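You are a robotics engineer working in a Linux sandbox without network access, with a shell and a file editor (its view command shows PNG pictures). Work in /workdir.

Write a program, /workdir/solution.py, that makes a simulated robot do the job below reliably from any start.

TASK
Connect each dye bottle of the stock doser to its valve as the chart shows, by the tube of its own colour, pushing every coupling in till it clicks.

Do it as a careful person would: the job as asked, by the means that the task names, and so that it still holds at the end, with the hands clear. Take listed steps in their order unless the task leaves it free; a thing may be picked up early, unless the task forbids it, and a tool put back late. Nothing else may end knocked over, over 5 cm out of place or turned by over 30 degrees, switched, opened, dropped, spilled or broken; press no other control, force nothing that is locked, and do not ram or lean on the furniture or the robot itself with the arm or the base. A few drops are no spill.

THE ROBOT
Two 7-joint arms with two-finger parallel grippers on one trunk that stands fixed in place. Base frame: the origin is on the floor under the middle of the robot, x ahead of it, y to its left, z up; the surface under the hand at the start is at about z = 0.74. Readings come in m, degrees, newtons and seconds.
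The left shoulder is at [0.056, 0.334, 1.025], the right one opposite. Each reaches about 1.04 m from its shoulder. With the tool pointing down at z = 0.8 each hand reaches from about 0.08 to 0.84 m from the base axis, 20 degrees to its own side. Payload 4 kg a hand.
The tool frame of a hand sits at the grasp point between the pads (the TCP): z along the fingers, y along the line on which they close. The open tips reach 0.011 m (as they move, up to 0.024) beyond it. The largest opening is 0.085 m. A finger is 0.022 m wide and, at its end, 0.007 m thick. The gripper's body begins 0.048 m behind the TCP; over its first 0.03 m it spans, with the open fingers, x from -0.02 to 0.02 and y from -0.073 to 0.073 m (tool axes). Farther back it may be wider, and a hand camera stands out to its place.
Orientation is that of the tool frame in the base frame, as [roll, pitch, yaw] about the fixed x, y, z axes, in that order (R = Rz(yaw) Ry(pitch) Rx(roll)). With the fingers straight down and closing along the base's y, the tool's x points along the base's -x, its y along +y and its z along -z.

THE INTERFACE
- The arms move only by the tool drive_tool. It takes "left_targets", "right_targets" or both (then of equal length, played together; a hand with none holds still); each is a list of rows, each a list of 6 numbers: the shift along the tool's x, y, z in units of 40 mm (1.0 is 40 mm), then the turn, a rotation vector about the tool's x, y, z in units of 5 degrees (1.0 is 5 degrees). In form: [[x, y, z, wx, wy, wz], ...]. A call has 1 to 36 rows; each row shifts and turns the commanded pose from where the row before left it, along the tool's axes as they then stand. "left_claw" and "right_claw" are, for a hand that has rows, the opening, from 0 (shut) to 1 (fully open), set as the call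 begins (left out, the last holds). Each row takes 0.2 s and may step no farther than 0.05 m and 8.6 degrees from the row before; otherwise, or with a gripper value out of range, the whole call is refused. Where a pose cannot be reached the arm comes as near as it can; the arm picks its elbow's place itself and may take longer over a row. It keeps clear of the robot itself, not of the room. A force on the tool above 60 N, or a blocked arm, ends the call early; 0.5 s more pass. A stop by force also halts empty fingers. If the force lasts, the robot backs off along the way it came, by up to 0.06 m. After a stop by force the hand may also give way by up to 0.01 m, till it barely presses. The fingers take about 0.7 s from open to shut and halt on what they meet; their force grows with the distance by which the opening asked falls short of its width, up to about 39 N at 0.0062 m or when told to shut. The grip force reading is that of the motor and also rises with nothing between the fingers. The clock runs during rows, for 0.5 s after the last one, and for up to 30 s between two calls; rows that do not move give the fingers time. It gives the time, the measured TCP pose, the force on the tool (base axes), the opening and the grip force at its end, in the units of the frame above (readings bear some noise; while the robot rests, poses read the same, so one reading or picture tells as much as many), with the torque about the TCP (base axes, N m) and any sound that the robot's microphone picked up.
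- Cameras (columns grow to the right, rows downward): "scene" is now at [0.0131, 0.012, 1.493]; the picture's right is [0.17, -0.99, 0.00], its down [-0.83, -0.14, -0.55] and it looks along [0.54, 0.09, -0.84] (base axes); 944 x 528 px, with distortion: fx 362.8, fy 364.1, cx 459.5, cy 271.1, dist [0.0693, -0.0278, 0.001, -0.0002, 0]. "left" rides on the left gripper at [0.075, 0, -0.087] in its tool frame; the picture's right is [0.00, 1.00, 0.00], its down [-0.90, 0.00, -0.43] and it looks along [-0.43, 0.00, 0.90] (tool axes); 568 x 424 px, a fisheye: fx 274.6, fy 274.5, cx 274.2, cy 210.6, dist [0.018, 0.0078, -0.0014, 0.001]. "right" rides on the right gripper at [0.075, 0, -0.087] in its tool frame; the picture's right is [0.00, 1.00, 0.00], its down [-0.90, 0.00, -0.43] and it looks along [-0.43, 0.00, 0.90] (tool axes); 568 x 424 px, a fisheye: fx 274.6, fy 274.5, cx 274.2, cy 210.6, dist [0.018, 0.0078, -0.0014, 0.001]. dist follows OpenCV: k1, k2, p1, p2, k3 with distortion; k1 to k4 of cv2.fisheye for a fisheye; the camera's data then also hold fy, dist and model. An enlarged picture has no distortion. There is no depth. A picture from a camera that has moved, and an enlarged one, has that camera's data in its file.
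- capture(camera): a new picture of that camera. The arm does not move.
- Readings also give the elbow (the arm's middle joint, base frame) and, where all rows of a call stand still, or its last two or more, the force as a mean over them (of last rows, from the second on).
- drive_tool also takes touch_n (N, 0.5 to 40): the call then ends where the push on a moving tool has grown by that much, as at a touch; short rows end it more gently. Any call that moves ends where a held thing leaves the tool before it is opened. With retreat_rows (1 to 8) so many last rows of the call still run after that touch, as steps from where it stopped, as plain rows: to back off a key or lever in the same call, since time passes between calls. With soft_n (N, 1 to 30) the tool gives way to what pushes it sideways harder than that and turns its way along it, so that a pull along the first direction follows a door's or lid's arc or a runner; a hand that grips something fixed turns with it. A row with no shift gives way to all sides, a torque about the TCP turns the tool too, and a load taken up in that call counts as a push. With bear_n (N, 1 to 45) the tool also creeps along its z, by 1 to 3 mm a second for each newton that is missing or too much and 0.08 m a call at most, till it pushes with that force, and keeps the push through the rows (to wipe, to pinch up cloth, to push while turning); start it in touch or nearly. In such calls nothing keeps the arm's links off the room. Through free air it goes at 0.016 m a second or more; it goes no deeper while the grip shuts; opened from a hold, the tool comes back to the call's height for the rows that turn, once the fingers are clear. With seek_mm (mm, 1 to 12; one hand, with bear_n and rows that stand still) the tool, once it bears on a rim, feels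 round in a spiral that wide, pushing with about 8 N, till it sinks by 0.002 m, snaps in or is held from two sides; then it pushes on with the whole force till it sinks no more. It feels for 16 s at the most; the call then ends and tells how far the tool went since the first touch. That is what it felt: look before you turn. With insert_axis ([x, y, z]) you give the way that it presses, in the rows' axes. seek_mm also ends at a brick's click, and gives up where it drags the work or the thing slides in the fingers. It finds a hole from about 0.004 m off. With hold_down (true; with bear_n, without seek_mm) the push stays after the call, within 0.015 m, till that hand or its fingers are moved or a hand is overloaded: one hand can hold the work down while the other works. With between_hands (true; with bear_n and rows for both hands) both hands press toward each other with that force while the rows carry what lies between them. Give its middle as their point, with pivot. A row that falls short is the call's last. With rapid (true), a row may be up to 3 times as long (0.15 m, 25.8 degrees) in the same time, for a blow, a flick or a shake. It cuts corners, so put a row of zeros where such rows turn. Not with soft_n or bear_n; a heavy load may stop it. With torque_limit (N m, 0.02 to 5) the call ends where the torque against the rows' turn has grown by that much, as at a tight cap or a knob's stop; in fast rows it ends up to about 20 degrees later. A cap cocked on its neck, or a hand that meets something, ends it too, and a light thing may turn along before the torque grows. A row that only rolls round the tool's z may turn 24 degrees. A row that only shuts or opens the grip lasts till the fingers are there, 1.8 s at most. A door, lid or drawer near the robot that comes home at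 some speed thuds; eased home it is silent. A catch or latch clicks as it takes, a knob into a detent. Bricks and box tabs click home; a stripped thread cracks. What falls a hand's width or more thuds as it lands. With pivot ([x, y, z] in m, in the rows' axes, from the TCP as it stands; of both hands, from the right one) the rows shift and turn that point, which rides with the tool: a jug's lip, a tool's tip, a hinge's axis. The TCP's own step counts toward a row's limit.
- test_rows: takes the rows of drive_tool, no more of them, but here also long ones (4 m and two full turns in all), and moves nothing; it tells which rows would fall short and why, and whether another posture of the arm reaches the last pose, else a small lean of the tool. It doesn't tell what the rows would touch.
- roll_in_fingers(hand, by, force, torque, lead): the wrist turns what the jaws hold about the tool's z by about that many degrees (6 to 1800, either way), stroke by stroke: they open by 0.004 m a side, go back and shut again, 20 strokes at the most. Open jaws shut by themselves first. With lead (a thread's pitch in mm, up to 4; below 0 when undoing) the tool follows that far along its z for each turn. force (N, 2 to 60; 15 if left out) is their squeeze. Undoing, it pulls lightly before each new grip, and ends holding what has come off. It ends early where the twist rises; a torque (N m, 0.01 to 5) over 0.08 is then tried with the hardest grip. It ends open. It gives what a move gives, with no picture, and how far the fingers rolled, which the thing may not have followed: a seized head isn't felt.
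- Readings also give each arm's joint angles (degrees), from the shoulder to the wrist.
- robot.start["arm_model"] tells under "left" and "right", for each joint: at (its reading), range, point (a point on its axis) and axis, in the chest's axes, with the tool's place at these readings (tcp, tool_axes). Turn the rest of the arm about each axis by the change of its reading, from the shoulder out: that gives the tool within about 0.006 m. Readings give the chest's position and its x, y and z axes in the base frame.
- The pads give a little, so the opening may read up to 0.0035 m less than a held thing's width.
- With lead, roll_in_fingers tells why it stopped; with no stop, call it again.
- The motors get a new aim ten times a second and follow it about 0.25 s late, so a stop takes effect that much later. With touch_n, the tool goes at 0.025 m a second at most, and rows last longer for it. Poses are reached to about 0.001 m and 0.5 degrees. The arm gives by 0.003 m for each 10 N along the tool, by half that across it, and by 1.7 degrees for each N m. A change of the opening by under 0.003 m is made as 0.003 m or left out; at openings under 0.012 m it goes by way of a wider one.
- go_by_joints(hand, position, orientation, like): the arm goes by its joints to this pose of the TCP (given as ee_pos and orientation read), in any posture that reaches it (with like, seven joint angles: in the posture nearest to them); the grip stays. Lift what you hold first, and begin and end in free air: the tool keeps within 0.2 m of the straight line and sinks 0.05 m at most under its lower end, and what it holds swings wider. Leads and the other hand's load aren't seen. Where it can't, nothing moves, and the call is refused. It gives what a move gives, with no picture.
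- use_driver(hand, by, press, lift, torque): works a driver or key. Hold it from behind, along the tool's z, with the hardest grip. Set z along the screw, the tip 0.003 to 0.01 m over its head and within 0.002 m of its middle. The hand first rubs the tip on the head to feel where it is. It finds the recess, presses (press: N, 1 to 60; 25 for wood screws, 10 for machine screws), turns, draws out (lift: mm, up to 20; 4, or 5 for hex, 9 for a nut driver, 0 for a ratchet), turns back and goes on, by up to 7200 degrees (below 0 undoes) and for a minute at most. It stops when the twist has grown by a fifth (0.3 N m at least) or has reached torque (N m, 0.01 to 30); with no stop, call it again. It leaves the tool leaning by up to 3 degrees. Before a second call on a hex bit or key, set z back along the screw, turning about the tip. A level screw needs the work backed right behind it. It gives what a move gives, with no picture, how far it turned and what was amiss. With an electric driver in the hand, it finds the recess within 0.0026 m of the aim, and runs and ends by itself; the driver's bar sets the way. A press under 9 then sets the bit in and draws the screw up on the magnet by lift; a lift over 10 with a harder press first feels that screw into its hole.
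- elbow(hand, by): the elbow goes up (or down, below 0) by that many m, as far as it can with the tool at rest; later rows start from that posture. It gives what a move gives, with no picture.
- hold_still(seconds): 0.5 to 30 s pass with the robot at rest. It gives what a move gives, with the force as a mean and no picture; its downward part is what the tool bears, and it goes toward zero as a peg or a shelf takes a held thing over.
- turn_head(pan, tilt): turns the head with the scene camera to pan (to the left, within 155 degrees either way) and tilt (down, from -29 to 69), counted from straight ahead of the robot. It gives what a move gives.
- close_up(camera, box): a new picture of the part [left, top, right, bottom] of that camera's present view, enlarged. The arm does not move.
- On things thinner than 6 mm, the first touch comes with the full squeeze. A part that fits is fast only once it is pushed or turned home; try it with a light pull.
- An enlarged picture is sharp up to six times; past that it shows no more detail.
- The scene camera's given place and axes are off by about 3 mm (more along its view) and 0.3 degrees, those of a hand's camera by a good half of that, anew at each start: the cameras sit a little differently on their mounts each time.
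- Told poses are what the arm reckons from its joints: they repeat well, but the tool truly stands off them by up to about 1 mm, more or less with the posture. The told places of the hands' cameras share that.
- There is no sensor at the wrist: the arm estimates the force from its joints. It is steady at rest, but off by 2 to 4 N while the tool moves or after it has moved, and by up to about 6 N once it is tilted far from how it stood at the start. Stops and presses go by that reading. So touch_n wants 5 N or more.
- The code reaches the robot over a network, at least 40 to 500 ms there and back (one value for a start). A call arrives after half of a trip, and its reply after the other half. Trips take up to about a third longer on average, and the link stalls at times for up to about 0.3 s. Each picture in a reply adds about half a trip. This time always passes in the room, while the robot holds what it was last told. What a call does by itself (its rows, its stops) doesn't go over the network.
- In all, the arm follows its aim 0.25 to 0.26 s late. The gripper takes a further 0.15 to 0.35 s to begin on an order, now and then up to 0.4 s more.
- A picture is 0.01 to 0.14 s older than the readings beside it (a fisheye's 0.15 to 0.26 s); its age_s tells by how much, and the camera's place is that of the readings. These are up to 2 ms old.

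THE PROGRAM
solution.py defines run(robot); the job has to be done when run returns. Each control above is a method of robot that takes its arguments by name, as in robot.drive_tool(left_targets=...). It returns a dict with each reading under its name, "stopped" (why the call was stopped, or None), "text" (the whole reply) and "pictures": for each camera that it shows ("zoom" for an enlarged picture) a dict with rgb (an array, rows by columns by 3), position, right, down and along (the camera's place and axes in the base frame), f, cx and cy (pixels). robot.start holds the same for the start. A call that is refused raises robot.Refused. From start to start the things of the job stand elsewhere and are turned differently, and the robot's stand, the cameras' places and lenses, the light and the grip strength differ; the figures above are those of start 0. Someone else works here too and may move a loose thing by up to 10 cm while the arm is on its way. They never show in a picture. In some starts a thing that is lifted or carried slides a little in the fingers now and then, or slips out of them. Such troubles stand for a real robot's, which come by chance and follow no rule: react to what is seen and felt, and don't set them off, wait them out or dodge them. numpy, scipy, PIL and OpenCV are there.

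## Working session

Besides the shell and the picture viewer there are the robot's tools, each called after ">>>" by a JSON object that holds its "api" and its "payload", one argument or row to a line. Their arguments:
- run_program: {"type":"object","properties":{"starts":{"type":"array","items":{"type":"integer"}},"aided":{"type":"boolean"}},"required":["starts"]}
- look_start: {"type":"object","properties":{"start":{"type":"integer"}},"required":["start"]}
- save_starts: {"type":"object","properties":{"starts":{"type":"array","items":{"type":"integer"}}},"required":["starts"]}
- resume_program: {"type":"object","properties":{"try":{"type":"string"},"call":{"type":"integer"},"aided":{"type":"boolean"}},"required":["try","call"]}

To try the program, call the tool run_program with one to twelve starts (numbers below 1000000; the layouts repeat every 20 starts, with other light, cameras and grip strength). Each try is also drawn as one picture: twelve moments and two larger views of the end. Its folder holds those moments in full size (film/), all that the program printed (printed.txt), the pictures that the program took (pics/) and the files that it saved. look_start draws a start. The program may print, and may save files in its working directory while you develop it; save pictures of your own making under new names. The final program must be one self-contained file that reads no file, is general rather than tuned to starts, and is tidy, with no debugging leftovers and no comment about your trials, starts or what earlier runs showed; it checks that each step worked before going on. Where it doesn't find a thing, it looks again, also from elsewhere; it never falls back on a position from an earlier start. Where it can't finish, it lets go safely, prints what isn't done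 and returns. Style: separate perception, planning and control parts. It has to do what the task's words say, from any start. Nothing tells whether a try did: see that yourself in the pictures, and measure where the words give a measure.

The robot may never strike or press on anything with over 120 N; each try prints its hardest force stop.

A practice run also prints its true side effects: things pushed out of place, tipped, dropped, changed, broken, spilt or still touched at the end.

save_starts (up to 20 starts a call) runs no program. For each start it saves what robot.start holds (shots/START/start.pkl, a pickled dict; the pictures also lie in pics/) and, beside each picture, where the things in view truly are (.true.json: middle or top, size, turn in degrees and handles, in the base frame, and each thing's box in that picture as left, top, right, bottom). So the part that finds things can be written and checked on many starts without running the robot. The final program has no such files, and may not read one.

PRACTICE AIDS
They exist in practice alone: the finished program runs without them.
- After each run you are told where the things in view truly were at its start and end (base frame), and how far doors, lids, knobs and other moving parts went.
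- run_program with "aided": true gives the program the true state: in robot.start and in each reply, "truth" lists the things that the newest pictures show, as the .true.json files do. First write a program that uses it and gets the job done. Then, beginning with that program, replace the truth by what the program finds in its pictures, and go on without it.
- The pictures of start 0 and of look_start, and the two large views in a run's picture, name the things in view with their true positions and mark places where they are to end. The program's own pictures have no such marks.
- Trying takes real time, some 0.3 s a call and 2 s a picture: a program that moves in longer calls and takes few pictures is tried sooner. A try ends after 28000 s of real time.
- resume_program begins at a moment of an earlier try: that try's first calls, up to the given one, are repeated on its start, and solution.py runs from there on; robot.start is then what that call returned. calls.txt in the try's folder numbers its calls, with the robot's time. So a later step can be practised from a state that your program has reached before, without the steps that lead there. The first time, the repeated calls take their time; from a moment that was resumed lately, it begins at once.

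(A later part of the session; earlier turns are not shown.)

View /workdir/view/t.png

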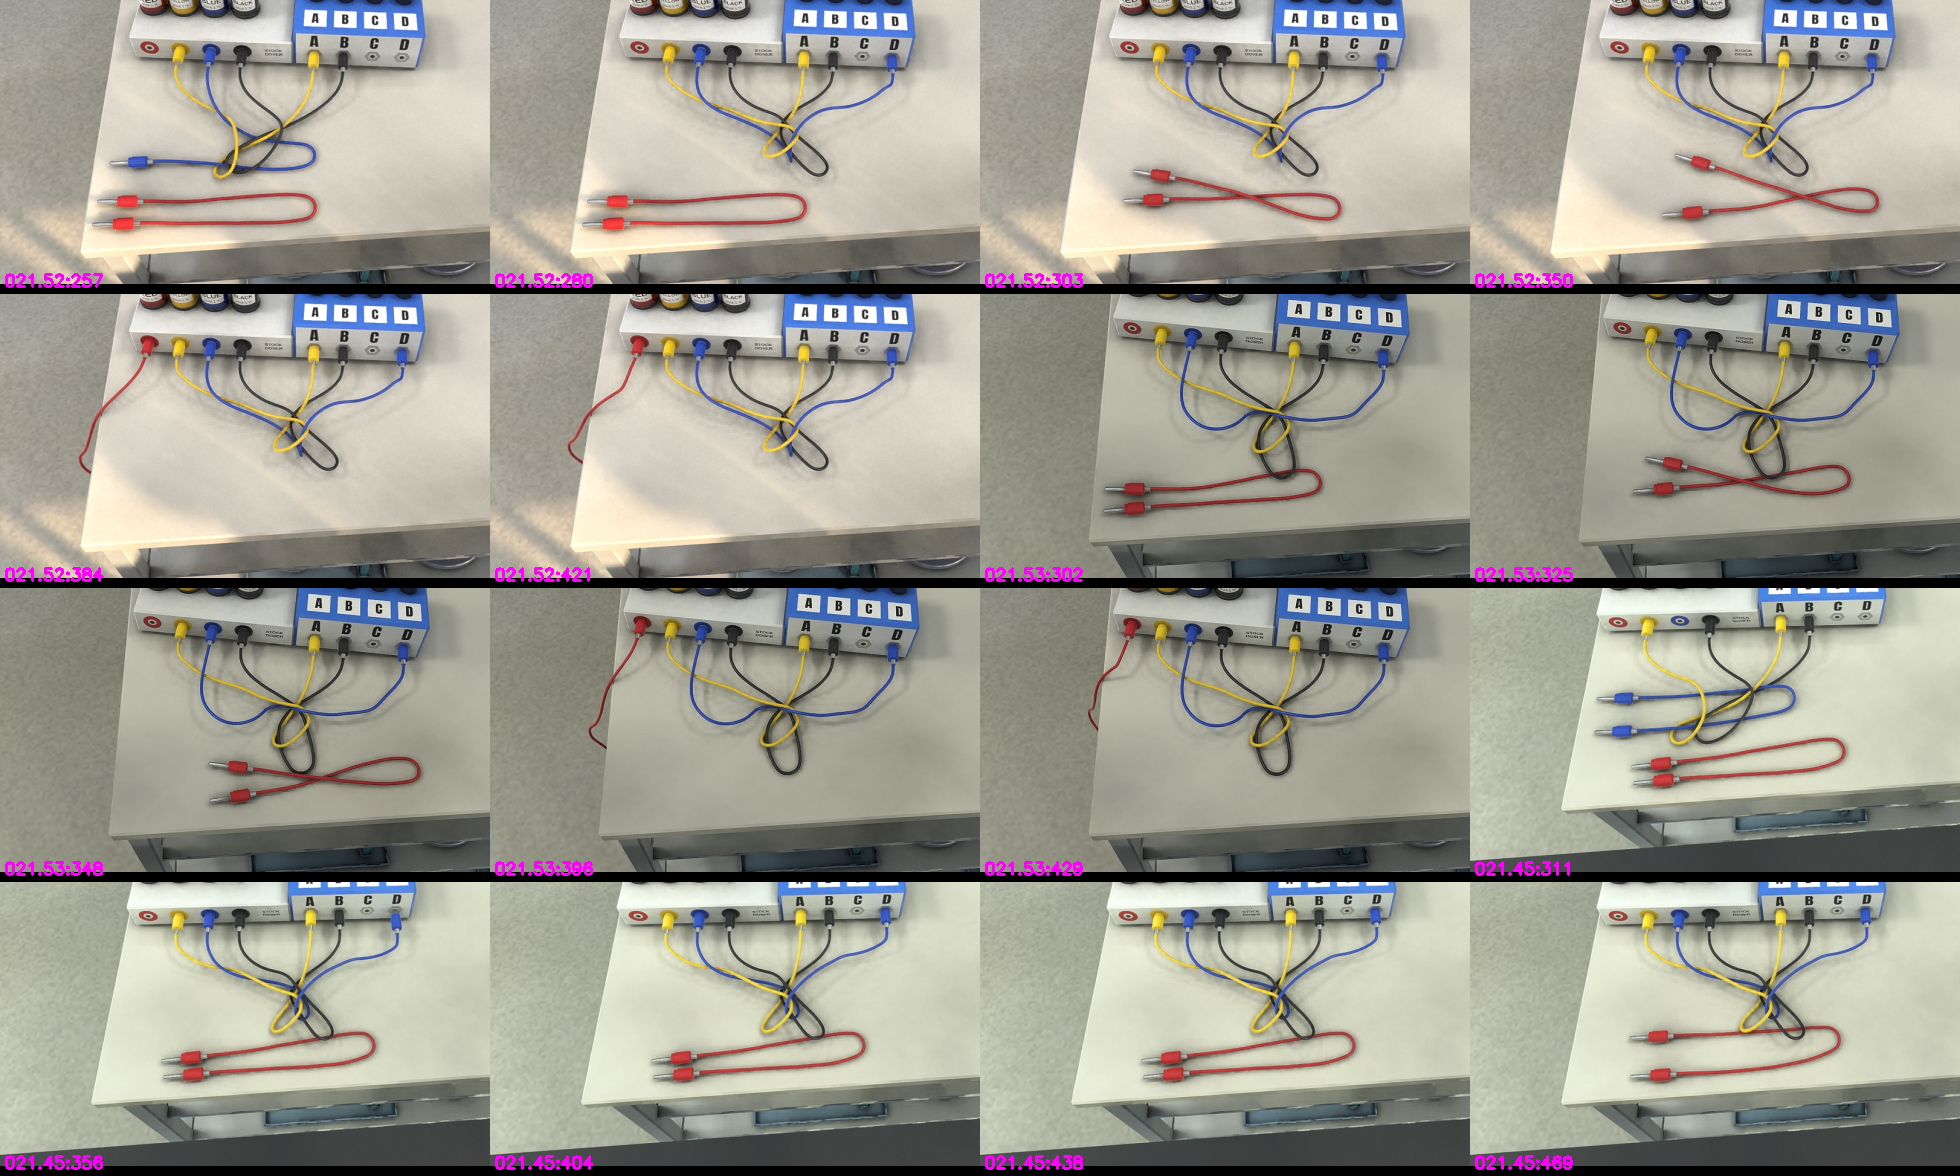

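```bash
cd /workdir && wc -l src/*.py && cat src/a_head.py src/e_plan.py
```

```text
  157 src/a_head.py
  299 src/b_see.py
  342 src/c_see.py
   40 src/d_see.py
  372 src/e_plan.py
  165 src/f_ctl.py
  381 src/g_job.py
 1756 total
"""Connect each dye bottle of the stock doser to its valve, as the chart shows.

Perception finds the doser, the chart, the couplings and the tubes in the pictures.
Planning picks grasps, places and paths.  Control moves the arms and checks each step.
Lengths are in metres, angles in degrees.
"""
from collections import Counter
from dataclasses import dataclass, replace
from functools import cached_property, partial

import cv2
import numpy as np
from scipy import ndimage
from scipy.optimize import least_squares
from scipy.spatial.transform import Rotation

UP = np.array([0.0, 0.0, 1.0])
TABLE_Z = 0.74
SIDES = {"left": 1, "right": -1}
COLOURS = ("red", "yellow", "blue", "black")

# The doser, in its own frame: to the left along its face, out from its face, up from the table.
BOTTLE_SLOTS = (0.210, 0.158, 0.106, 0.054)
VALVE_SLOTS = (-0.0655, -0.1135, -0.1615, -0.2095)
SLOTS = BOTTLE_SLOTS + VALVE_SLOTS
SOCKET_HEIGHT = 0.033
DOSER_BOXES = (
    ((-0.030, -0.120, 0.0), (0.240, 0.0, 0.068)),
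    ((0.025, -0.115, 0.0), (0.240, -0.050, 0.146)),
    ((-0.240, -0.120, 0.0), (-0.028, 0.0, 0.092)),
    ((-0.230, -0.105, 0.0), (-0.045, -0.050, 0.116)),
    ((-0.300, -0.400, 0.0), (0.300, -0.130, 0.290)),
)

# A coupling, measured along its axis from the middle of its body toward the pin.
BODY_RADIUS = 0.0085
FERRULE_RADIUS = 0.004
PIN_RADIUS = 0.003
FERRULE_END = -0.0215
BODY_REAR = -0.0135
BODY_FRONT = 0.0165
PIN_TIP = 0.0445
TUBE_RADIUS = 0.0025
TUBE_LENGTH = 0.53

# The gripper, in its tool frame, at narrow openings.
FULL_OPENING = 0.085
USUAL_OPENING = 0.030
FINGER_TIP = 0.024
PAD_HALF_WIDTH = 0.011
PAD_THICKNESS = 0.0075
BACKING_THICKNESS = 0.014
BACKING_SETBACK = 0.006


class Trouble(Exception):
    """A step did not work out."""


def unit(heading):
    """The level unit vector of a heading."""
    angle = np.radians(heading)
    return np.stack([np.cos(angle), np.sin(angle), np.zeros_like(angle)], -1)


def direction(heading, dip):
    """The unit vector of a heading that dips below the level."""
    angle = np.radians(dip)[..., None]
    return np.cos(angle) * unit(heading) - np.sin(angle) * UP


def wrap(angle):
    return (angle + 180.0) % 360.0 - 180.0


def heading_of(vector):
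    return float(np.degrees(np.arctan2(vector[1], vector[0])))


def level_distance(one, other):
    return np.linalg.norm(np.asarray(one)[..., :2] - np.asarray(other)[..., :2], axis=-1)


def grid(*axes):
    """All combinations of the given values, one in each row."""
    return np.stack(np.meshgrid(*axes, indexing="ij"), -1).reshape(-1, len(axes))


def span(low, high, step):
    return np.linspace(low, high, int(round((high - low) / step)) + 1)


def ramp(value, low, high):
    return np.clip((value - low) / (high - low), 0, 1).astype(np.float32)


def climb(score, start, steps, rounds=4):
    """Maximise a vectorised score on ever finer grids round the best point so far."""
    best, steps = np.array(start, float), np.array(steps, float)
    offsets = grid(*[np.arange(-2.0, 3.0) if step else [0.0] for step in steps])
    for _ in range(rounds):
        trials = best + offsets * steps
        values = score(trials)
        best, steps = trials[np.argmax(values)], steps / 2
    return best, float(values.max())


@dataclass(frozen=True)
class Pose:
    """A hand: its TCP, the heading of a held pin, and the fingers' lean toward and beside it."""
    position: np.ndarray
    heading: float
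    lean: float = 0.0
    roll: float = 0.0

    @property
    def angles(self):
        return np.array([self.heading, self.lean, self.roll])

    @cached_property
    def axes(self):
        turn = Rotation.from_euler("yxz", (-self.lean, self.roll, self.heading), degrees=True)
        return turn.as_matrix() * (-1, 1, -1)

    def world(self, local):
        return self.position + np.asarray(local) @ self.axes.T

    def local(self, world):
        return (np.asarray(world) - self.position) @ self.axes

    def moved(self, by):
        return replace(self, position=self.position + by)

    def raised_to(self, height):
        return self.moved((height - self.position[2]) * UP)

    def backed_off(self, distance):
        return self.moved(-distance * self.axes[:, 2])


@dataclass(frozen=True)
class Hold:
    """How a coupling sits in a hand: its middle in the tool frame, and the lean that levels it."""
    offset: np.ndarray
    lean: float

    def pose_for(self, centre, heading):
        """The hand's pose that puts the coupling level at this place."""
        pose = Pose(np.asarray(centre), heading, self.lean)
        return pose.moved(-pose.axes @ self.offset)

    def corrected(self, ahead, dip):
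        """The hold of a coupling that lies farther ahead, and whose pin dips more."""
        shift = Pose(np.zeros(3), 0.0, self.lean).local((ahead, 0.0, 0.0))
        return Hold(self.offset + shift, self.lean + dip)


# ----------------------------------------------------------------------------------------------
# Planning
# ----------------------------------------------------------------------------------------------

HOVER_Z = TABLE_Z + 0.125
CARRY_Z = TABLE_Z + 0.095
DRAG_Z = TABLE_Z + 0.045
APPROACH = 0.04
VIEW_GAP = 0.028
AIM_GAP = 0.010
ENTERED_GAP = -0.012
LODGED_GAP = -0.018
SEATED_GAP = BODY_FRONT - PIN_TIP
SIDING = VALVE_SLOTS[-1] - 0.2
PARKED_JOINTS = [-62.0, 30.0, -70.0, 98.0, 28.0, 76.0, 125.0]
USUAL_HOLD = Hold(np.array([0.0, 0.0, FINGER_TIP - 0.0055]), 12.0)
REAR_HOLD = USUAL_HOLD.corrected(0.004, 0.0)

FINGERS = np.concatenate([grid([-x, 0.0, x], span(-y, y, 0.012), [z]) for x, y, z in (
    (0.011, 0.021, 0.024), (0.011, 0.027, 0.017), (0.011, 0.030, 0.0), (0.016, 0.042, -0.024),
    (0.020, 0.050, -0.044), (0.020, 0.062, -0.060), (0.020, 0.070, -0.076))])
WRIST = np.concatenate([0.045 * unit(np.arange(0.0, 360.0, 30.0)) + z * UP
                        for z in (-0.076, -0.11, -0.15, -0.2, -0.25)])
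CAMERA = np.r_[grid([0.055, 0.10], [-0.02, 0.0, 0.02], [-0.068, -0.115]),
               grid([0.08], [-0.048, 0.0, 0.048], [-0.15, -0.19])]
GRIPPER = np.concatenate([FINGERS, WRIST, CAMERA])


def parking(hand):
    """Where a hand waits, out of the head camera's view of the work."""
    return Pose(np.array([0.40, 0.48 * SIDES[hand], 1.02]), 45.0 * SIDES[hand])


def lookout(hand, doser):
    """Where a hand's camera looks over its own side of the table."""
    return Pose(doser.world((0.04 + 0.14 * SIDES[hand], 0.16, 0.23)), doser.heading)


class Reach:
    """Where an arm gets to with its elbow still bent; a stretched arm may get stuck."""
    MARGIN = 0.016

    def __init__(self, start, hand):
        model = start["arm_model"][hand]
        joints = np.array(model["point"])
        shoulder, elbow, wrist = joints[[1, 3, 5]]
        self.shoulder = start["chest position"] + shoulder @ np.array(start["chest axes"])
        self.length = np.linalg.norm(elbow - shoulder) + np.linalg.norm(wrist - elbow)
        self.hand_length = np.linalg.norm(model["tcp"] - wrist)

    def allows(self, poses):
        return all(np.linalg.norm(pose.backed_off(self.hand_length).position - self.shoulder)
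                   < self.length - self.MARGIN for pose in poses)


def sweep(poses, step, turn):
    """Evenly spaced poses that lead from the first pose through all the others."""
    path = []
    for start, end in zip(poses, poses[1:]):
        shift, swing = end.position - start.position, end.angles - start.angles
        count = int(max(np.linalg.norm(shift) / step, np.linalg.norm(swing) / turn)) + 1
        path += [Pose(start.position + shift * share, *(start.angles + swing * share))
                 for share in np.arange(1, count + 1) / count]
    return path


def clear_of(doser, plugged, poses, margin=0.005):
    """Whether the gripper keeps off the doser and the plugged couplings along these poses."""
    local = doser.local(np.concatenate([pose.world(GRIPPER)
                                        for pose in poses[:1] + sweep(poses, 0.01, 6.0)]))
    return not any(((local > np.subtract(low, margin)) & (local < np.add(high, margin))).all(1).any()
                   for low, high in (*DOSER_BOXES, *map(plug_box, plugged)))


def view_poses(doser, reach, piece, heading):
    """Sets of three poses from which a hand's camera sees a piece from different sides."""
    for back, lean in ((0.0, 0.0), (0.025, 8.0), (0.05, 15.0)):
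        for height in HOVER_Z + span(0.0, 0.06, 0.02):
            poses = [Pose(piece.at(ahead - back, aside), heading, lean).raised_to(height)
                     for ahead, aside in ((0.0, 0.06), (0.07, 0.0), (0.0, -0.06))]
            if reach.allows(poses) and clear_of(doser, (), poses):
                yield poses
                break


def holding_poses(doser, plugged, slot):
    """Poses in which the other hand's shut fingers stand on the doser, well beside a socket."""
    side = np.sign(slot)
    for apart, lean in grid((0.17, 0.19, 0.21, 0.23), (15.0, 25.0)):
        place = slot - side * apart
        top = next(high[2] for low, high in DOSER_BOXES if low[0] <= place <= high[0])
        pose = Pose(doser.world((place, -0.02, top)), doser.heading, lean, side * lean)
        if clear_of(doser, plugged, [pose.backed_off(FINGER_TIP + 0.02)]):
            yield pose.backed_off(FINGER_TIP)


def opening_pose(doser, pose):
    """Where a hand that draws back from a pose first has room to open wide."""
    poses = pose.backed_off(0.015), pose.backed_off(APPROACH)
    return next((lifted for lifted in poses if clear_of(
        doser, (), [lifted.moved(aside * pose.axes[:, 1]) for aside in (-0.035, 0.035)], 0.0)),
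        poses[-1].raised_to(max(poses[-1].position[2], HOVER_Z)))


@dataclass(frozen=True)
class Handle:
    """A round piece that the fingers can shut on, with the leans to try and what it costs."""
    piece: Piece
    radius: float
    leans: tuple
    cost: float


@dataclass(frozen=True)
class Grasp:
    """Where and how wide the fingers go down on a handle."""
    handle: Handle
    pose: Pose
    opening: float
    cost: float

    def path(self, height):
        ready = self.pose.backed_off(APPROACH)
        return [ready.raised_to(max(height, ready.position[2])), ready, self.pose]


def hold_at(pose, piece):
    """How a piece sits in a hand that has shut on it at this pose."""
    return Hold(pose.local(piece.centre) * (1, 0, 1), pose.lean + piece.dip)


def pluggable(hold, slack=0.0):
    """Whether a coupling held so can be pushed home before the hand meets the doser."""
    return (-0.003 - slack < -hold.offset[0] < 0.007 + slack and 5 - 1500 * slack < hold.lean < 35
            and hold.offset[2] < FINGER_TIP - 0.0024 + slack)


def tube_handles(pieces):
    return [Handle(piece, TUBE_RADIUS, (0.0,), 0.6) for piece in pieces]


def coupling_handles(coupling, close):
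    """The body, the pin, and the tube just behind the coupling."""
    return ([Handle(coupling.part(along), BODY_RADIUS, (12.0, 7.0, 0.0), 40 * abs(along))
             for along in (0.0, -0.003, -0.006, 0.002, 0.008, -0.011)]
            + [Handle(coupling.part(along), PIN_RADIUS, (0.0,), 0.0) for along in (0.031, 0.036)]
            + tube_handles(close.pieces_like(coupling.part(-0.045), 0.01)))


def finger_room(pose, side, radius, beads):
    """How far beside a handle one finger best goes down, and what that costs; None if nowhere."""
    rooms = np.array([0.005, 0.0035, 0.0025, 0.0015])
    reach = np.array([(PAD_HALF_WIDTH, PAD_THICKNESS, FINGER_TIP),
                      (PAD_HALF_WIDTH, BACKING_THICKNESS, FINGER_TIP - BACKING_SETBACK)])
    corners = reach + (radius + rooms)[:, None, None] * (0, 1, 0)
    drops = -pose.axes[2] * (np.sign(-pose.axes[2, 0]), side, 1)
    lowest = pose.position[2] - (corners @ drops).max(1) - TABLE_Z
    if lowest.max() < 0.0004:
        return None
    local = pose.local(beads) * (1, side, 1)
    local = np.r_[local[local[:, 1] > 0], np.ones((3, 3))]
    beyond = np.c_[np.abs(local[:, 0]), local[:, 1:]] - corners[:, :, None]
    apart = np.linalg.norm(np.maximum(beyond, 0), axis=-1) + np.minimum(beyond.max(-1), 0)
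    clearance = np.partition(apart.min(1), 2)[:, 2] - TUBE_RADIUS
    costs = (0.4 * ramp(clearance, 0.003, 0.0) + 4 * ramp(clearance, 0.0, -0.005)
             + 0.5 * ramp(rooms, 0.005, 0.001) ** 2 + np.where(lowest < 0.0004, np.inf, 0))
    return rooms[np.argmin(costs)], costs.min()


def grasps_on(handle, heading, beads, coupling):
    """The ways to take a handle; those that serve to plug its coupling in cost less."""
    piece, grasps = handle.piece, []
    heading += wrap(piece.heading - heading)
    for lean, roll, depth in grid(handle.leans, (0, -12, 12, -22, 22),
                                  (0.0068, 0.0055, 0.004, 0.003, 0.002, 0.001)):
        pose = Pose(piece.centre, heading, lean - piece.dip, roll).backed_off(FINGER_TIP - depth)
        fingers = [finger_room(pose, side, handle.radius, beads) for side in (1, -1)]
        if None in fingers:
            continue
        (left, left_cost), (right, right_cost) = fingers
        plugs = handle.radius == BODY_RADIUS and pluggable(hold_at(pose, coupling))
        cost = (handle.cost + left_cost + right_cost + abs(roll) / 30 + 1.5 * (not plugs)
                + 0.7 * ramp(depth, 0.0056, 0.001) ** 2 + 0.01 * abs(lean - handle.leans[0]))
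        grasps.append(Grasp(handle, pose.moved((left - right) / 2 * pose.axes[:, 1]),
                            max(2 * handle.radius + left + right, 0.012), cost))
    return grasps


def ranked_grasps(close, handles, heading, failed, coupling=None):
    """All grasps on the handles, best first; those near the `failed` places fall behind."""
    grasps = []
    for handle in handles:
        centre, own = handle.piece.centre, None if handle.radius == TUBE_RADIUS else coupling
        again = sum(level_distance(centre, place) < 0.012 for place in failed)
        grasps += grasps_on(replace(handle, cost=handle.cost + 2 * again), heading,
                            close.beads(handle.piece, own), coupling)
    return sorted(grasps, key=lambda grasp: grasp.cost)


def socket_pose(doser, slot, hold, gap):
    """The hand's pose that holds the pin's tip this far before a socket."""
    return hold.pose_for(doser.socket(slot, PIN_TIP + gap), doser.heading)


def gap_at(doser, pose, hold):
    """How far before the doser's face a hand holds the pin's tip; below 0 inside a socket."""
    return doser.local(pose.world(hold.offset))[1] - PIN_TIP


def carry_path(doser, plugged, start, end):
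    """A path over the table between two low poses that keeps off the doser, or None."""
    low = level_distance(start.position, end.position) < 0.07 and end.position[2] < DRAG_Z
    height = max(DRAG_Z if low else CARRY_Z, start.position[2])
    lifted, above = start.raised_to(height), end.raised_to(height)
    for out in (0.0, 0.04, 0.08):
        via = [lifted.moved(out * doser.axes[1]), above.moved(out * doser.axes[1])] if out else []
        if clear_of(doser, plugged, [lifted, *via, above, end]):
            return [lifted, *via, above, end]
    return None


def hop(start, end):
    """A path that steps over any tube before a socket, which a level one would push along."""
    return [start.moved(0.03 * UP), end.moved(0.03 * UP), end]


def hand_choices(piece, toward):
    """Hands, each with the wrist's heading for a piece, likeliest first."""
    choices = [(abs(heading) + 150 * (hand != ("left" if toward[1] > 0 else "right")), hand, heading)
               for hand, side in SIDES.items()
               for heading in wrap(piece.heading) + np.array([-360.0, 0.0, 360.0])
               if -120 < side * heading < 310]
    return [(hand, heading) for _, hand, heading in sorted(choices)]


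@dataclass(frozen=True)
class Step:
    """A coupling to plug into a slot, or, with no slot, a piece to lay down near a goal.

    `slack` is the length of tube from the piece to the `anchor`, an end that is to stay put.
    """
    piece: Piece
    goal: np.ndarray
    key: tuple
    anchor: Coupling
    slack: float = TUBE_LENGTH
    slot: float = None


def open_piece(scene, doser, table, end, along):
    """A piece of an end's tube that the fingers get at, about so far from the end; and how far."""
    trace = scene.traces[end]
    points, ways = trace[2:-2], trace[:-4] - trace[4:]
    lengths = 0.005 * np.arange(2, len(trace) - 2)
    others = [other for other in scene.traces if other.colour != end.colour]
    near = np.concatenate([np.ones((1, 3))] + [scene.traces[other] for other in others]
                          + [other.at(span(-0.02, 0.04, 0.005)) for other in scene.traces])
    room = level_distance(points[:, None], near).min(1)
    costs = (np.abs(lengths - along) + 0.15 * ramp(room, 0.022, 0.008)
             + ramp(doser.local(points)[:, 1], 0.08, 0.04)
             + ramp(depth_inside(table, points), -0.035, -0.08))
    best = np.argmin(costs)
    askew = wrap(2 * (heading_of(ways[best]) - doser.heading)) / 2
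    return Piece(end.colour, points[best], doser.heading + askew), lengths[best]


def draw_step(scene, doser, table, end, key):
    """Draw an end that can't be taken into the open, by its tube."""
    piece, along = open_piece(scene, doser, table, end, 0.04)
    partner = scene.partner(end)
    goal = (open_table(doser) if partner in scene.plugged.values() else
            piece.centre + 0.1 * unit(heading_of(doser.world((0.0, 0.19, 0.0)) - piece.centre)))
    return Step(piece, goal, key, partner, TUBE_LENGTH - along)


def find_step(scene, doser, table, end, key):
    """Draw an end that isn't seen into the open, by what shows of the tube from its other end."""
    piece, along = open_piece(scene, doser, table, end, 0.005 * len(scene.traces[end]) - 0.06)
    return Step(piece, open_table(doser), key, end, along + 0.03)


def shoves_off(scene, doser, table, end, slot):
    """Whether plugging an end in would pull its tube's bend, and so the other end, to the edge."""
    bend = scene.traces[end][:50][-1]
    pull = level_distance(bend, doser.socket(slot, BODY_FRONT)) - level_distance(bend, end.centre)
    return pull > 0.02 and depth_inside(table, [scene.partner(end).at(0.7 * pull)])[0] < -0.01


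def next_steps(scene, doser, table, links, setbacks):
    """What can be done next, best first; a step falls behind by its setbacks so far.

    Short links come first, so that later tubes pass round them.  Each tube goes to the nearer
    socket first, so that its long move drags no loose end into the other tubes.  An end that has
    to wait is first moved away from the sockets, and from the table's edge.
    """
    steps = []
    for turn, colour in enumerate(sorted(links, key=lambda key: links[key][0] - links[key][1])):
        free = [slot for slot in links[colour] if slot not in scene.plugged]
        loose = sorted((end for end in scene.loose if end.colour == colour),
                       key=lambda end: doser.local(end.centre)[1])
        for index, end in enumerate(loose):
            key, rank, partner = (colour, len(free), index), 4 * turn + index, scene.partner(end)
            left, out, _ = doser.local(end.centre)
            if steps and out < 0.08 and abs(left) < 0.27:
                goal = doser.world((left, 0.15, 0.0))
                steps.append((3.5, Step(end, goal, (*key, "clear"), partner)))
            slot = min(free, key=lambda slot: level_distance(doser.socket(slot), end.centre))
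            step = Step(end, doser.socket(slot), (*key, "plug"), partner, slot=slot)
            if (partner in loose and setbacks[colour, "shelter"] < 0.7
                    and shoves_off(scene, doser, table, end, slot)):
                rank += setbacks[step.key]
                step = Step(partner, partner.at(-0.08), (colour, "shelter"), end)
            steps.append((rank, step))
            if len(scene.traces[end]) > 8:
                steps.append((4 * turn + index + 2.6,
                              draw_step(scene, doser, table, end, (*key, "draw"))))
        ends = scene.ends(colour)
        if len(ends) == 1 and len(scene.traces[ends[0]]) > 8:
            steps.append((4 * turn + 2, find_step(scene, doser, table, ends[0], (colour, "find"))))
    return [step for _, step in sorted(steps, key=lambda item: item[0] + setbacks[item[1].key])]


def known_table(scene, doser):
    """An outline round the doser's foot and the couplings, drawn out along the table's length."""
    points = np.concatenate([coupling.at(np.array([0.0, 0.015])) for coupling in scene.loose]
                            + [doser.corners(box) for box in DOSER_BOXES[:4]])
    beyond = np.c_[points[:, 0], np.full(len(points), doser.y + SIDING)]
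    return cv2.convexHull(np.float32(np.r_[points[:, :2], beyond]))


def depth_inside(outline, points):
    return np.array([cv2.pointPolygonTest(outline, (float(x), float(y)), True)
                     for x, y, _ in points])


def open_table(doser):
    """A point of the table beside the tubes that hang from the sockets."""
    return doser.world((VALVE_SLOTS[-1] - 0.06, 0.2, 0.0))


def resting_places(step, scene, doser, table, near, headings):
    """Places where a step's piece can be laid down with room for the fingers, best first."""
    view, piece = scene.view, step.piece
    taken = view.tubes(scene.loose) | ~view.valid
    for point in scene.traces.get(piece, np.zeros((0, 3)))[:24]:
        taken &= level_distance(view.points, point) > 0.005
    for other in scene.loose:
        if other is not piece:
            taken |= other.covers(view.points, 0.0) | (
                level_distance(view.points, other.at(0.033)) < 0.007)
    room = np.float32(ndimage.distance_transform_edt(~taken) * view.step)
    spots = doser.world(grid(span(-0.4, 0.34, 0.006), span(0.07, 0.45, 0.006), [BODY_RADIUS]))
    inside = depth_inside(table, spots)
    spots, inside = spots[inside > 0], inside[inside > 0]
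    places = []
    for heading in headings:
        def room_at(*alongs):
            return np.min([view.read(room, spots + along * unit(heading)) for along in alongs], 0)

        costs = (level_distance(spots, near) + 0.03 * ramp(inside, 0.03, 0.0)
                 + 0.5 * np.maximum((near - spots) @ unit(heading), 0)
                 + 0.1 * ramp(doser.local(spots)[:, 1], 0.11, 0.07)
                 + 0.06 * ramp(room_at(-0.008, 0.008), 0.036, 0.022)
                 + 0.3 * ramp(room_at(-0.008, 0.008), 0.024, 0.008)
                 + 0.03 * ramp(room_at(-0.03, 0.025, 0.04), 0.015, 0.003))
        if step.anchor:
            costs += 10 * np.maximum(
                level_distance(spots, step.anchor.centre) - 0.85 * step.slack, 0)
        places += [(cost, Piece(piece.colour, spot, heading)) for cost, spot in zip(costs, spots)]
    return [place for _, place in sorted(places, key=lambda item: item[0])]
```

```bash
cd /workdir && cat src/g_job.py
```

```text
class Job:
    """Plugs in one coupling after another, and looks the table over before each."""
    ROUNDS = 30
    SNAG_FORCE = 14
    PUSH_FORCE = 27
    HARD_PUSH_FORCE = 35
    HOLDING_FORCE = 25

    def __init__(self, robot):
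        self.arms = Arms(robot)
        self.eyes = Eyes(robot, self.arms)
        self.troubles = Trouble, robot.Refused
        self.doser = self.table = self.scene = self.held = None
        self.links, self.plugged, self.unseated = {}, {}, {}
        self.setbacks, self.failed_grasps = Counter(), []

    def run(self):
        for hand in SIDES:
            self.arms.settle(hand)
        self.find_doser()
        self.measure_doser()
        self.survey()
        for _ in range(self.ROUNDS):
            if not self.missing() or not self.work():
                return
            self.survey()

    def missing(self):
        """What is still to be plugged in."""
        if not self.links:
            return ["all tubes"]
        return [f"the {colour} tube at its {end}" for colour, slots in self.links.items()
                for end, slot in zip(("bottle", "valve"), slots)
                if slot not in self.plugged or slot in self.unseated]

    # Looking

    def find_doser(self):
        """Find the doser with the head camera, and read which sockets belong together."""
        for pan, tilt in ((-4, 54), (-25, 48), (20, 48), (0, 38), (-50, 50), (45, 50)):
            self.eyes.turn_head(pan, tilt)
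            for guess in guess_dosers(self.eyes.overview)[:3]:
                picture = self.eyes.zoom_scene(guess.world(
                    [(left, *rest) for left in (-0.27, 0.27) for rest in ((0, 0), (-0.26, 0.26))]))
                doser, count = fit_doser([picture], guess, SLOTS, 0.012)
                if count < 4:
                    continue
                slots, chart = read_sockets(picture, doser), read_chart(picture, doser)
                links = {colour: (slots.get(colour), slots.get(chart.get(colour)))
                         for colour in COLOURS}
                if {slot for pair in links.values() for slot in pair} == set(SLOTS):
                    self.doser, self.links = doser, links
                    return
        raise Trouble("the doser and its chart were not found")

    def measure_doser(self):
        """Look at the sockets from close by, and line the head camera up with the hands."""
        pictures = []
        for hand, slots in (("left", BOTTLE_SLOTS), ("right", VALVE_SLOTS)):
            middle, heading = np.mean(slots), self.doser.heading
            self.arms.move(hand, Pose(self.doser.world((middle, 0.13, 0.16)), heading),
                           opening=USUAL_OPENING)
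            pictures.append(self.eyes.zoom_fingers(hand, (164, 170, 384, 330)))
            self.arms.park(hand)
        doser, count = fit_doser(pictures, self.doser, SLOTS, 0.016)
        if count >= 2:
            self.eyes.offsets["scene"] += (doser.x - self.doser.x, doser.y - self.doser.y, 0)
            self.doser = doser

    def table_picture(self, doser):
        return self.eyes.zoom_scene(doser.world(
            [(0.33, 0, 0.06), (-0.42, 0, 0.06), (0.33, 0.38, 0), (-0.42, 0.34, 0)]))

    def doser_guesses(self):
        yield self.doser
        yield from guess_dosers(self.eyes.look("scene"))[:2]

    def follow_doser(self):
        """A picture of the table, by whose open sockets a doser that has shifted is placed anew."""
        free = [slot for slot in SLOTS if slot not in self.plugged]
        for guess in self.doser_guesses():
            picture = self.table_picture(guess)
            doser, count = fit_doser([picture], guess, free, 0.018)
            if count >= min(len(free), 2):
                if any(level_distance(doser.socket(slot), self.doser.socket(slot)) > 0.004
                       for slot in free):
                    self.doser = doser
                return picture
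        return self.table_picture(self.doser)

    def table_view(self, picture):
        hands = [self.arms.pose(hand).world(FINGERS) for hand in SIDES]
        return table_view(picture, self.doser, self.plugged, hands)

    def survey(self):
        """Look the table over with the head camera, and with the hands' where an end is missing."""
        picture = self.follow_doser()
        for slot in list(self.plugged):
            if find_hole(picture, self.doser, slot, 0.003) is not None:
                del self.plugged[slot]
                self.unseated.pop(slot, None)
        views = [self.table_view(picture)]
        self.scene = read_scene(views, self.doser, self.plugged)
        for hand in SIDES:
            if len(self.scene.traces) == len(SLOTS):
                break
            self.arms.go(hand, lookout(hand, self.doser), opening=USUAL_OPENING)
            views.append(self.table_view(self.eyes.look(hand)))
            self.arms.park(hand)
            self.scene = read_scene(views, self.doser, self.plugged)
        if self.table is None:
            self.table = known_table(self.scene, self.doser)

    def look_closely(self, hand, piece, poses):
        """The surroundings of a piece, seen from three sides with a hand's camera."""
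        views = []
        if poses[0].position[1] * SIDES[hand] < poses[-1].position[1] * SIDES[hand]:
            poses = poses[::-1]
        self.arms.go(hand, poses[0].moved(0.04 * UP), opening=USUAL_OPENING)
        for pose in poses:
            self.arms.move(hand, pose)
            picture = self.eyes.look(hand)
            blockers = [self.arms.pose(hand).world(FINGERS), *doser_blockers(self.doser, ())]
            views.append(TableView(picture, piece.centre, 0.115, 0.0006, blockers))
        return CloseView(views, piece.centre)

    # Deciding

    def work(self):
        """Do the best step that a hand can get at; False if there is none."""
        for slot in self.unseated:
            if self.setbacks[slot] < 4:
                self.setbacks[slot] += 1
                self.press_home(slot)
                return True
        for step in next_steps(self.scene, self.doser, self.table, self.links, self.setbacks):
            choice = self.choose_hand(step)
            if choice is None:
                continue
            try:
                self.do(step, *choice)
            except self.troubles:
                self.setbacks[step.key] += 1.1
                self.let_go(choice[0])
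            self.setbacks[step.key] += 0.4 if isinstance(step.piece, Coupling) else 2.0
            self.withdraw(choice[0])
            return True
        return False

    def choose_hand(self, step):
        """A hand and the poses to look at a piece from, and whether it gets to the slot too."""
        doser, piece = self.doser, step.piece
        for direct in (True, False) if step.slot else (False,):
            for hand, heading in hand_choices(piece, (piece.centre + step.goal) / 2):
                path = [USUAL_HOLD.pose_for(piece.centre, heading + 5 * np.sign(heading))]
                if direct:
                    path += [socket_pose(doser, step.slot, USUAL_HOLD, VIEW_GAP).raised_to(CARRY_Z),
                             socket_pose(doser, step.slot, USUAL_HOLD, SEATED_GAP - 0.02)]
                for poses in view_poses(doser, self.arms.reach[hand], piece, heading):
                    if self.arms.reaches(hand, poses + path):
                        return hand, poses, direct
        return None

    def choose_grasp(self, hand, step, grasps):
        """The best grasp that keeps off the doser; a crowded one only after setbacks."""
        height, setbacks, refusals = self.arms.pose(hand).position[2], self.setbacks[step.key], 0
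        for grasp in grasps:
            if refusals > 5 or grasp.cost > 3.3 + min(setbacks, 4):
                break
            path = grasp.path(height)
            if clear_of(self.doser, self.plugged, path) and self.arms.reach[hand].allows(path):
                if self.arms.reaches(hand, path):
                    return grasp
                refusals += 1
        raise Trouble(f"there is no room for the fingers at the {step.piece.colour} tube's end")

    def do(self, step, hand, poses, direct):
        """Pick a piece up, and plug it in or lay it where that will go better."""
        doser, seen, heading = self.doser, step.piece, poses[0].heading
        close, coupling = self.look_closely(hand, seen, poses), None
        if isinstance(seen, Coupling):
            coupling = close.coupling_like(seen)
            if coupling is None:
                raise Trouble(f"the {seen.colour} coupling is not where it was seen")
            handles = coupling_handles(coupling, close)
        else:
            handles = tube_handles(close.pieces_like(seen, 0.03))
        grasp = self.choose_grasp(
            hand, step, ranked_grasps(close, handles, heading, self.failed_grasps, coupling))
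        self.pick(hand, grasp)
        hold = hold_at(self.arms.pose(hand), coupling or grasp.handle.piece)
        self.held = step, hold
        if not step.slot:
            self.lay_down(hand, step.goal, [grasp.pose.heading])
        elif not direct:
            side = np.sign(heading - doser.heading)
            self.lay_down(hand, (coupling.centre + doser.socket(step.slot, 0.15)) / 2,
                          [doser.heading + side * turn for turn in (20, 45)])
        elif grasp.handle.radius == BODY_RADIUS and pluggable(hold, 0.001):
            self.plug_in(hand, step, hold)
        else:
            self.lay_down(hand, coupling.centre, [grasp.pose.heading])

    # Acting

    def pick(self, hand, grasp):
        """Shut the fingers on a grasp's handle."""
        arms, piece = self.arms, grasp.handle.piece
        above, ready, pose = grasp.path(arms.pose(hand).position[2])
        self.failed_grasps.append(piece.centre)
        arms.move(hand, above, ready, opening=grasp.opening)
        arms.move(hand, pose.backed_off(0.02))
        arms.go(hand, pose, step=0.003, touch_n=7)
        if arms.pose(hand).local(piece.centre)[2] > FINGER_TIP + 0.0005:
            raise Trouble(f"the fingers landed on something beside the {piece.colour} tube's end")
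        arms.grip(hand, 0.0)
        if not -0.0035 < arms.width(hand) - 2 * grasp.handle.radius < 0.0012:
            raise Trouble(f"the fingers did not shut cleanly on the {piece.colour} tube's end")
        self.failed_grasps.pop()

    def carry(self, hand, goal):
        path = carry_path(self.doser, self.plugged, self.arms.pose(hand), goal)
        if path is None:
            raise Trouble("there is no clear way past the doser")
        width = self.arms.width(hand)
        self.arms.move(hand, *path, step=0.03, turn=5.0, touch_n=self.SNAG_FORCE)
        if self.arms.width(hand) < width - 0.003:
            raise Trouble("the held end slipped out of the fingers")

    def lay_down(self, hand, near, headings):
        """Lay the held piece on a free part of the table near a point, and let go."""
        arms, refused = self.arms, []
        step, hold = self.held
        for place in resting_places(step, self.scene, self.doser, self.table, near, headings):
            if any(level_distance(place.centre, other) < 0.03 for other in refused):
                continue
            pose = hold.pose_for(place.centre, place.heading)
            path = carry_path(self.doser, self.plugged, arms.pose(hand), pose)
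            if path and arms.reaches(hand, path):
                self.carry(hand, pose.moved(0.012 * UP))
                arms.go(hand, pose, step=0.003, touch_n=7)
                self.release(hand)
                return
            refused.append(place.centre)
        raise Trouble(f"there is no place to lay the {step.piece.colour} tube's end")

    def release(self, hand):
        self.arms.grip(hand, self.arms.width(hand) + 0.01)
        self.held = None

    def let_go(self, hand):
        """After a mishap, put down what the hand holds: on a free place, or else right below."""
        arms = self.arms
        if self.held and arms.holds(hand):
            piece, pose = self.held[0].piece, arms.pose(hand)
            try:
                self.lay_down(hand, (piece.centre + pose.position) / 2, [pose.heading])
                return
            except self.troubles:
                arms.go(hand, arms.pose(hand).raised_to(TABLE_Z + FINGER_TIP + 0.003),
                        step=0.003, touch_n=7)
        self.release(hand)

    def withdraw(self, hand):
        """Take the empty hand away, opening it wide; if a tube hangs on it, go back and turn."""
        arms = self.arms
        low = opening_pose(self.doser, arms.pose(hand))
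        high = low.raised_to(max(low.position[2], HOVER_Z))
        arms.go(hand, low, touch_n=self.SNAG_FORCE)
        for turn in (-50, 50, -100, 0):
            if arms.park(hand, opening=FULL_OPENING, touch_n=self.SNAG_FORCE):
                return
            arms.go(hand, high, low, touch_n=2 * self.SNAG_FORCE)
            arms.go(hand, replace(high, heading=high.heading + turn), touch_n=self.SNAG_FORCE)
        raise Trouble(f"a tube hangs on the {hand} hand")

    def check_hold(self, hand, hold, colour):
        """A picture along the fingers, and the hold as it shows it."""
        picture = self.eyes.zoom_fingers(hand)
        return picture, hold.corrected(*read_hold(picture, self.arms.pose(hand), hold, colour))

    def plug_in(self, hand, step, hold):
        """Carry the held coupling to its socket, push it home and let go."""
        arms, colour, slot = self.arms, step.piece.colour, step.slot
        self.carry(hand, socket_pose(self.doser, slot, hold, VIEW_GAP))
        picture, hold = self.check_hold(hand, hold, colour)
        self.held = step, hold
        if not pluggable(hold, 0.003):
            raise Trouble(f"the {colour} coupling slid in the fingers")
        doser, _ = fit_doser([picture], self.doser, [slot], 0.008)
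        arms.move(hand, *hop(arms.pose(hand), socket_pose(doser, slot, hold, AIM_GAP)), step=0.009)
        arms.tare(hand)
        if self.enter(hand, doser, slot, hold):
            self.push_home(hand, hold, self.PUSH_FORCE)
        self.leave_in(hand, slot, gap_at(self.doser, arms.pose(hand), hold) < LODGED_GAP)
        self.release(hand)

    def enter(self, hand, doser, slot, hold):
        """Put the pin into its socket, feeling for the hole if it meets the rim."""
        arms = self.arms
        arms.go(hand, socket_pose(doser, slot, hold, ENTERED_GAP), step=0.002, touch_n=10)
        if gap_at(doser, arms.pose(hand), hold) > ENTERED_GAP + 0.003:
            arms.feel_for_hole(hand, unit(doser.heading))
        return gap_at(doser, arms.pose(hand), hold) < ENTERED_GAP + 0.007

    def push_home(self, hand, hold, most_force):
        """Push along the pin till it clicks, or will go no farther.

        The hand gives way to sideways forces, and leans against the wrist's give, so that the
        pin doesn't jam.
        """
        arms, ahead = self.arms, unit(self.doser.heading)
        force, push, lean = np.zeros(3), 0.0, 0.0
        for _ in range(30):
            turn = 0.05 * push - lean
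            reply = arms.nudge(hand, 0.002 * ahead + 0.0002 * (force - (force @ ahead) * ahead),
                               turn, hold.offset)
            force, lean = arms.load(hand), lean + turn
            push = max(-force @ ahead, 0.0)
            if (arms.clicked or reply["stopped"] or push > most_force
                    or gap_at(self.doser, arms.pose(hand), hold) < SEATED_GAP - 0.01):
                break
        arms.nudge(hand, -0.0004 * push * ahead, -lean, hold.offset)

    def leave_in(self, hand, slot, unclicked_too):
        """Note that the held coupling is in its socket, or else draw it back for a new try."""
        arms, (step, hold), pose = self.arms, self.held, self.arms.pose(hand)
        self.unseated.pop(slot, None)
        self.plugged.pop(slot, None)
        if not arms.clicked and not unclicked_too:
            back = VIEW_GAP - gap_at(self.doser, pose, hold)
            arms.go(hand, pose.moved(back * self.doser.axes[1]), step=0.003)
            if arms.holds(hand):
                raise Trouble(f"the {step.piece.colour} coupling did not go home")
        self.plugged[slot], self.held = step.piece.colour, None
        if not arms.clicked:
            self.unseated[slot] = pose.world(hold.offset)

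    def hold_doser(self, hand, slot):
        """Keep the doser from sliding, if the hand gets to a place for that."""
        arms = self.arms
        for pose in holding_poses(self.doser, self.plugged, slot):
            if arms.reaches(hand, [pose.backed_off(0.12), pose]):
                arms.move(hand, pose.backed_off(0.12), opening=0.0)
                arms.move(hand, pose.backed_off(0.02), touch_n=self.SNAG_FORCE)
                arms.go(hand, pose, step=0.003, touch_n=7)
                arms.bear_down(hand, self.HOLDING_FORCE)
                return

    def press_home(self, slot):
        """Take a new hold of an unseated coupling, and push while the other hand holds the doser."""
        arms, pose = self.arms, REAR_HOLD.pose_for(self.unseated[slot], self.doser.heading)
        hand, helper = ("left", "right") if slot > 0 else ("right", "left")
        end = self.scene.plugged[slot]
        try:
            arms.move(hand, pose.backed_off(0.12), opening=2 * BODY_RADIUS + 0.012)
            arms.move(hand, pose.backed_off(0.025), touch_n=self.SNAG_FORCE)
            arms.tare(hand)
            arms.move(hand, pose, step=0.003, touch_n=10)
            self.hold_doser(helper, slot)
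            arms.grip(hand, 0.0)
            if abs(arms.width(hand) - 2 * BODY_RADIUS) < 0.003:
                self.held = Step(end, end.centre, (), self.scene.partner(end)), REAR_HOLD
                self.push_home(hand, REAR_HOLD, self.HARD_PUSH_FORCE)
                self.leave_in(hand, slot, False)
        except self.troubles:
            self.setbacks[slot] += 0.5
        arms.go(helper, arms.pose(helper).backed_off(0.1))
        arms.park(helper)
        self.let_go(hand)
        self.withdraw(hand)


def run(robot):
    job = Job(robot)
    try:
        job.run()
    except job.troubles as trouble:
        print(f"Stopped: {trouble}.")
    missing = job.missing()
    print(f"Not done: {', '.join(missing)}." if missing else "All four tubes are connected.")
```

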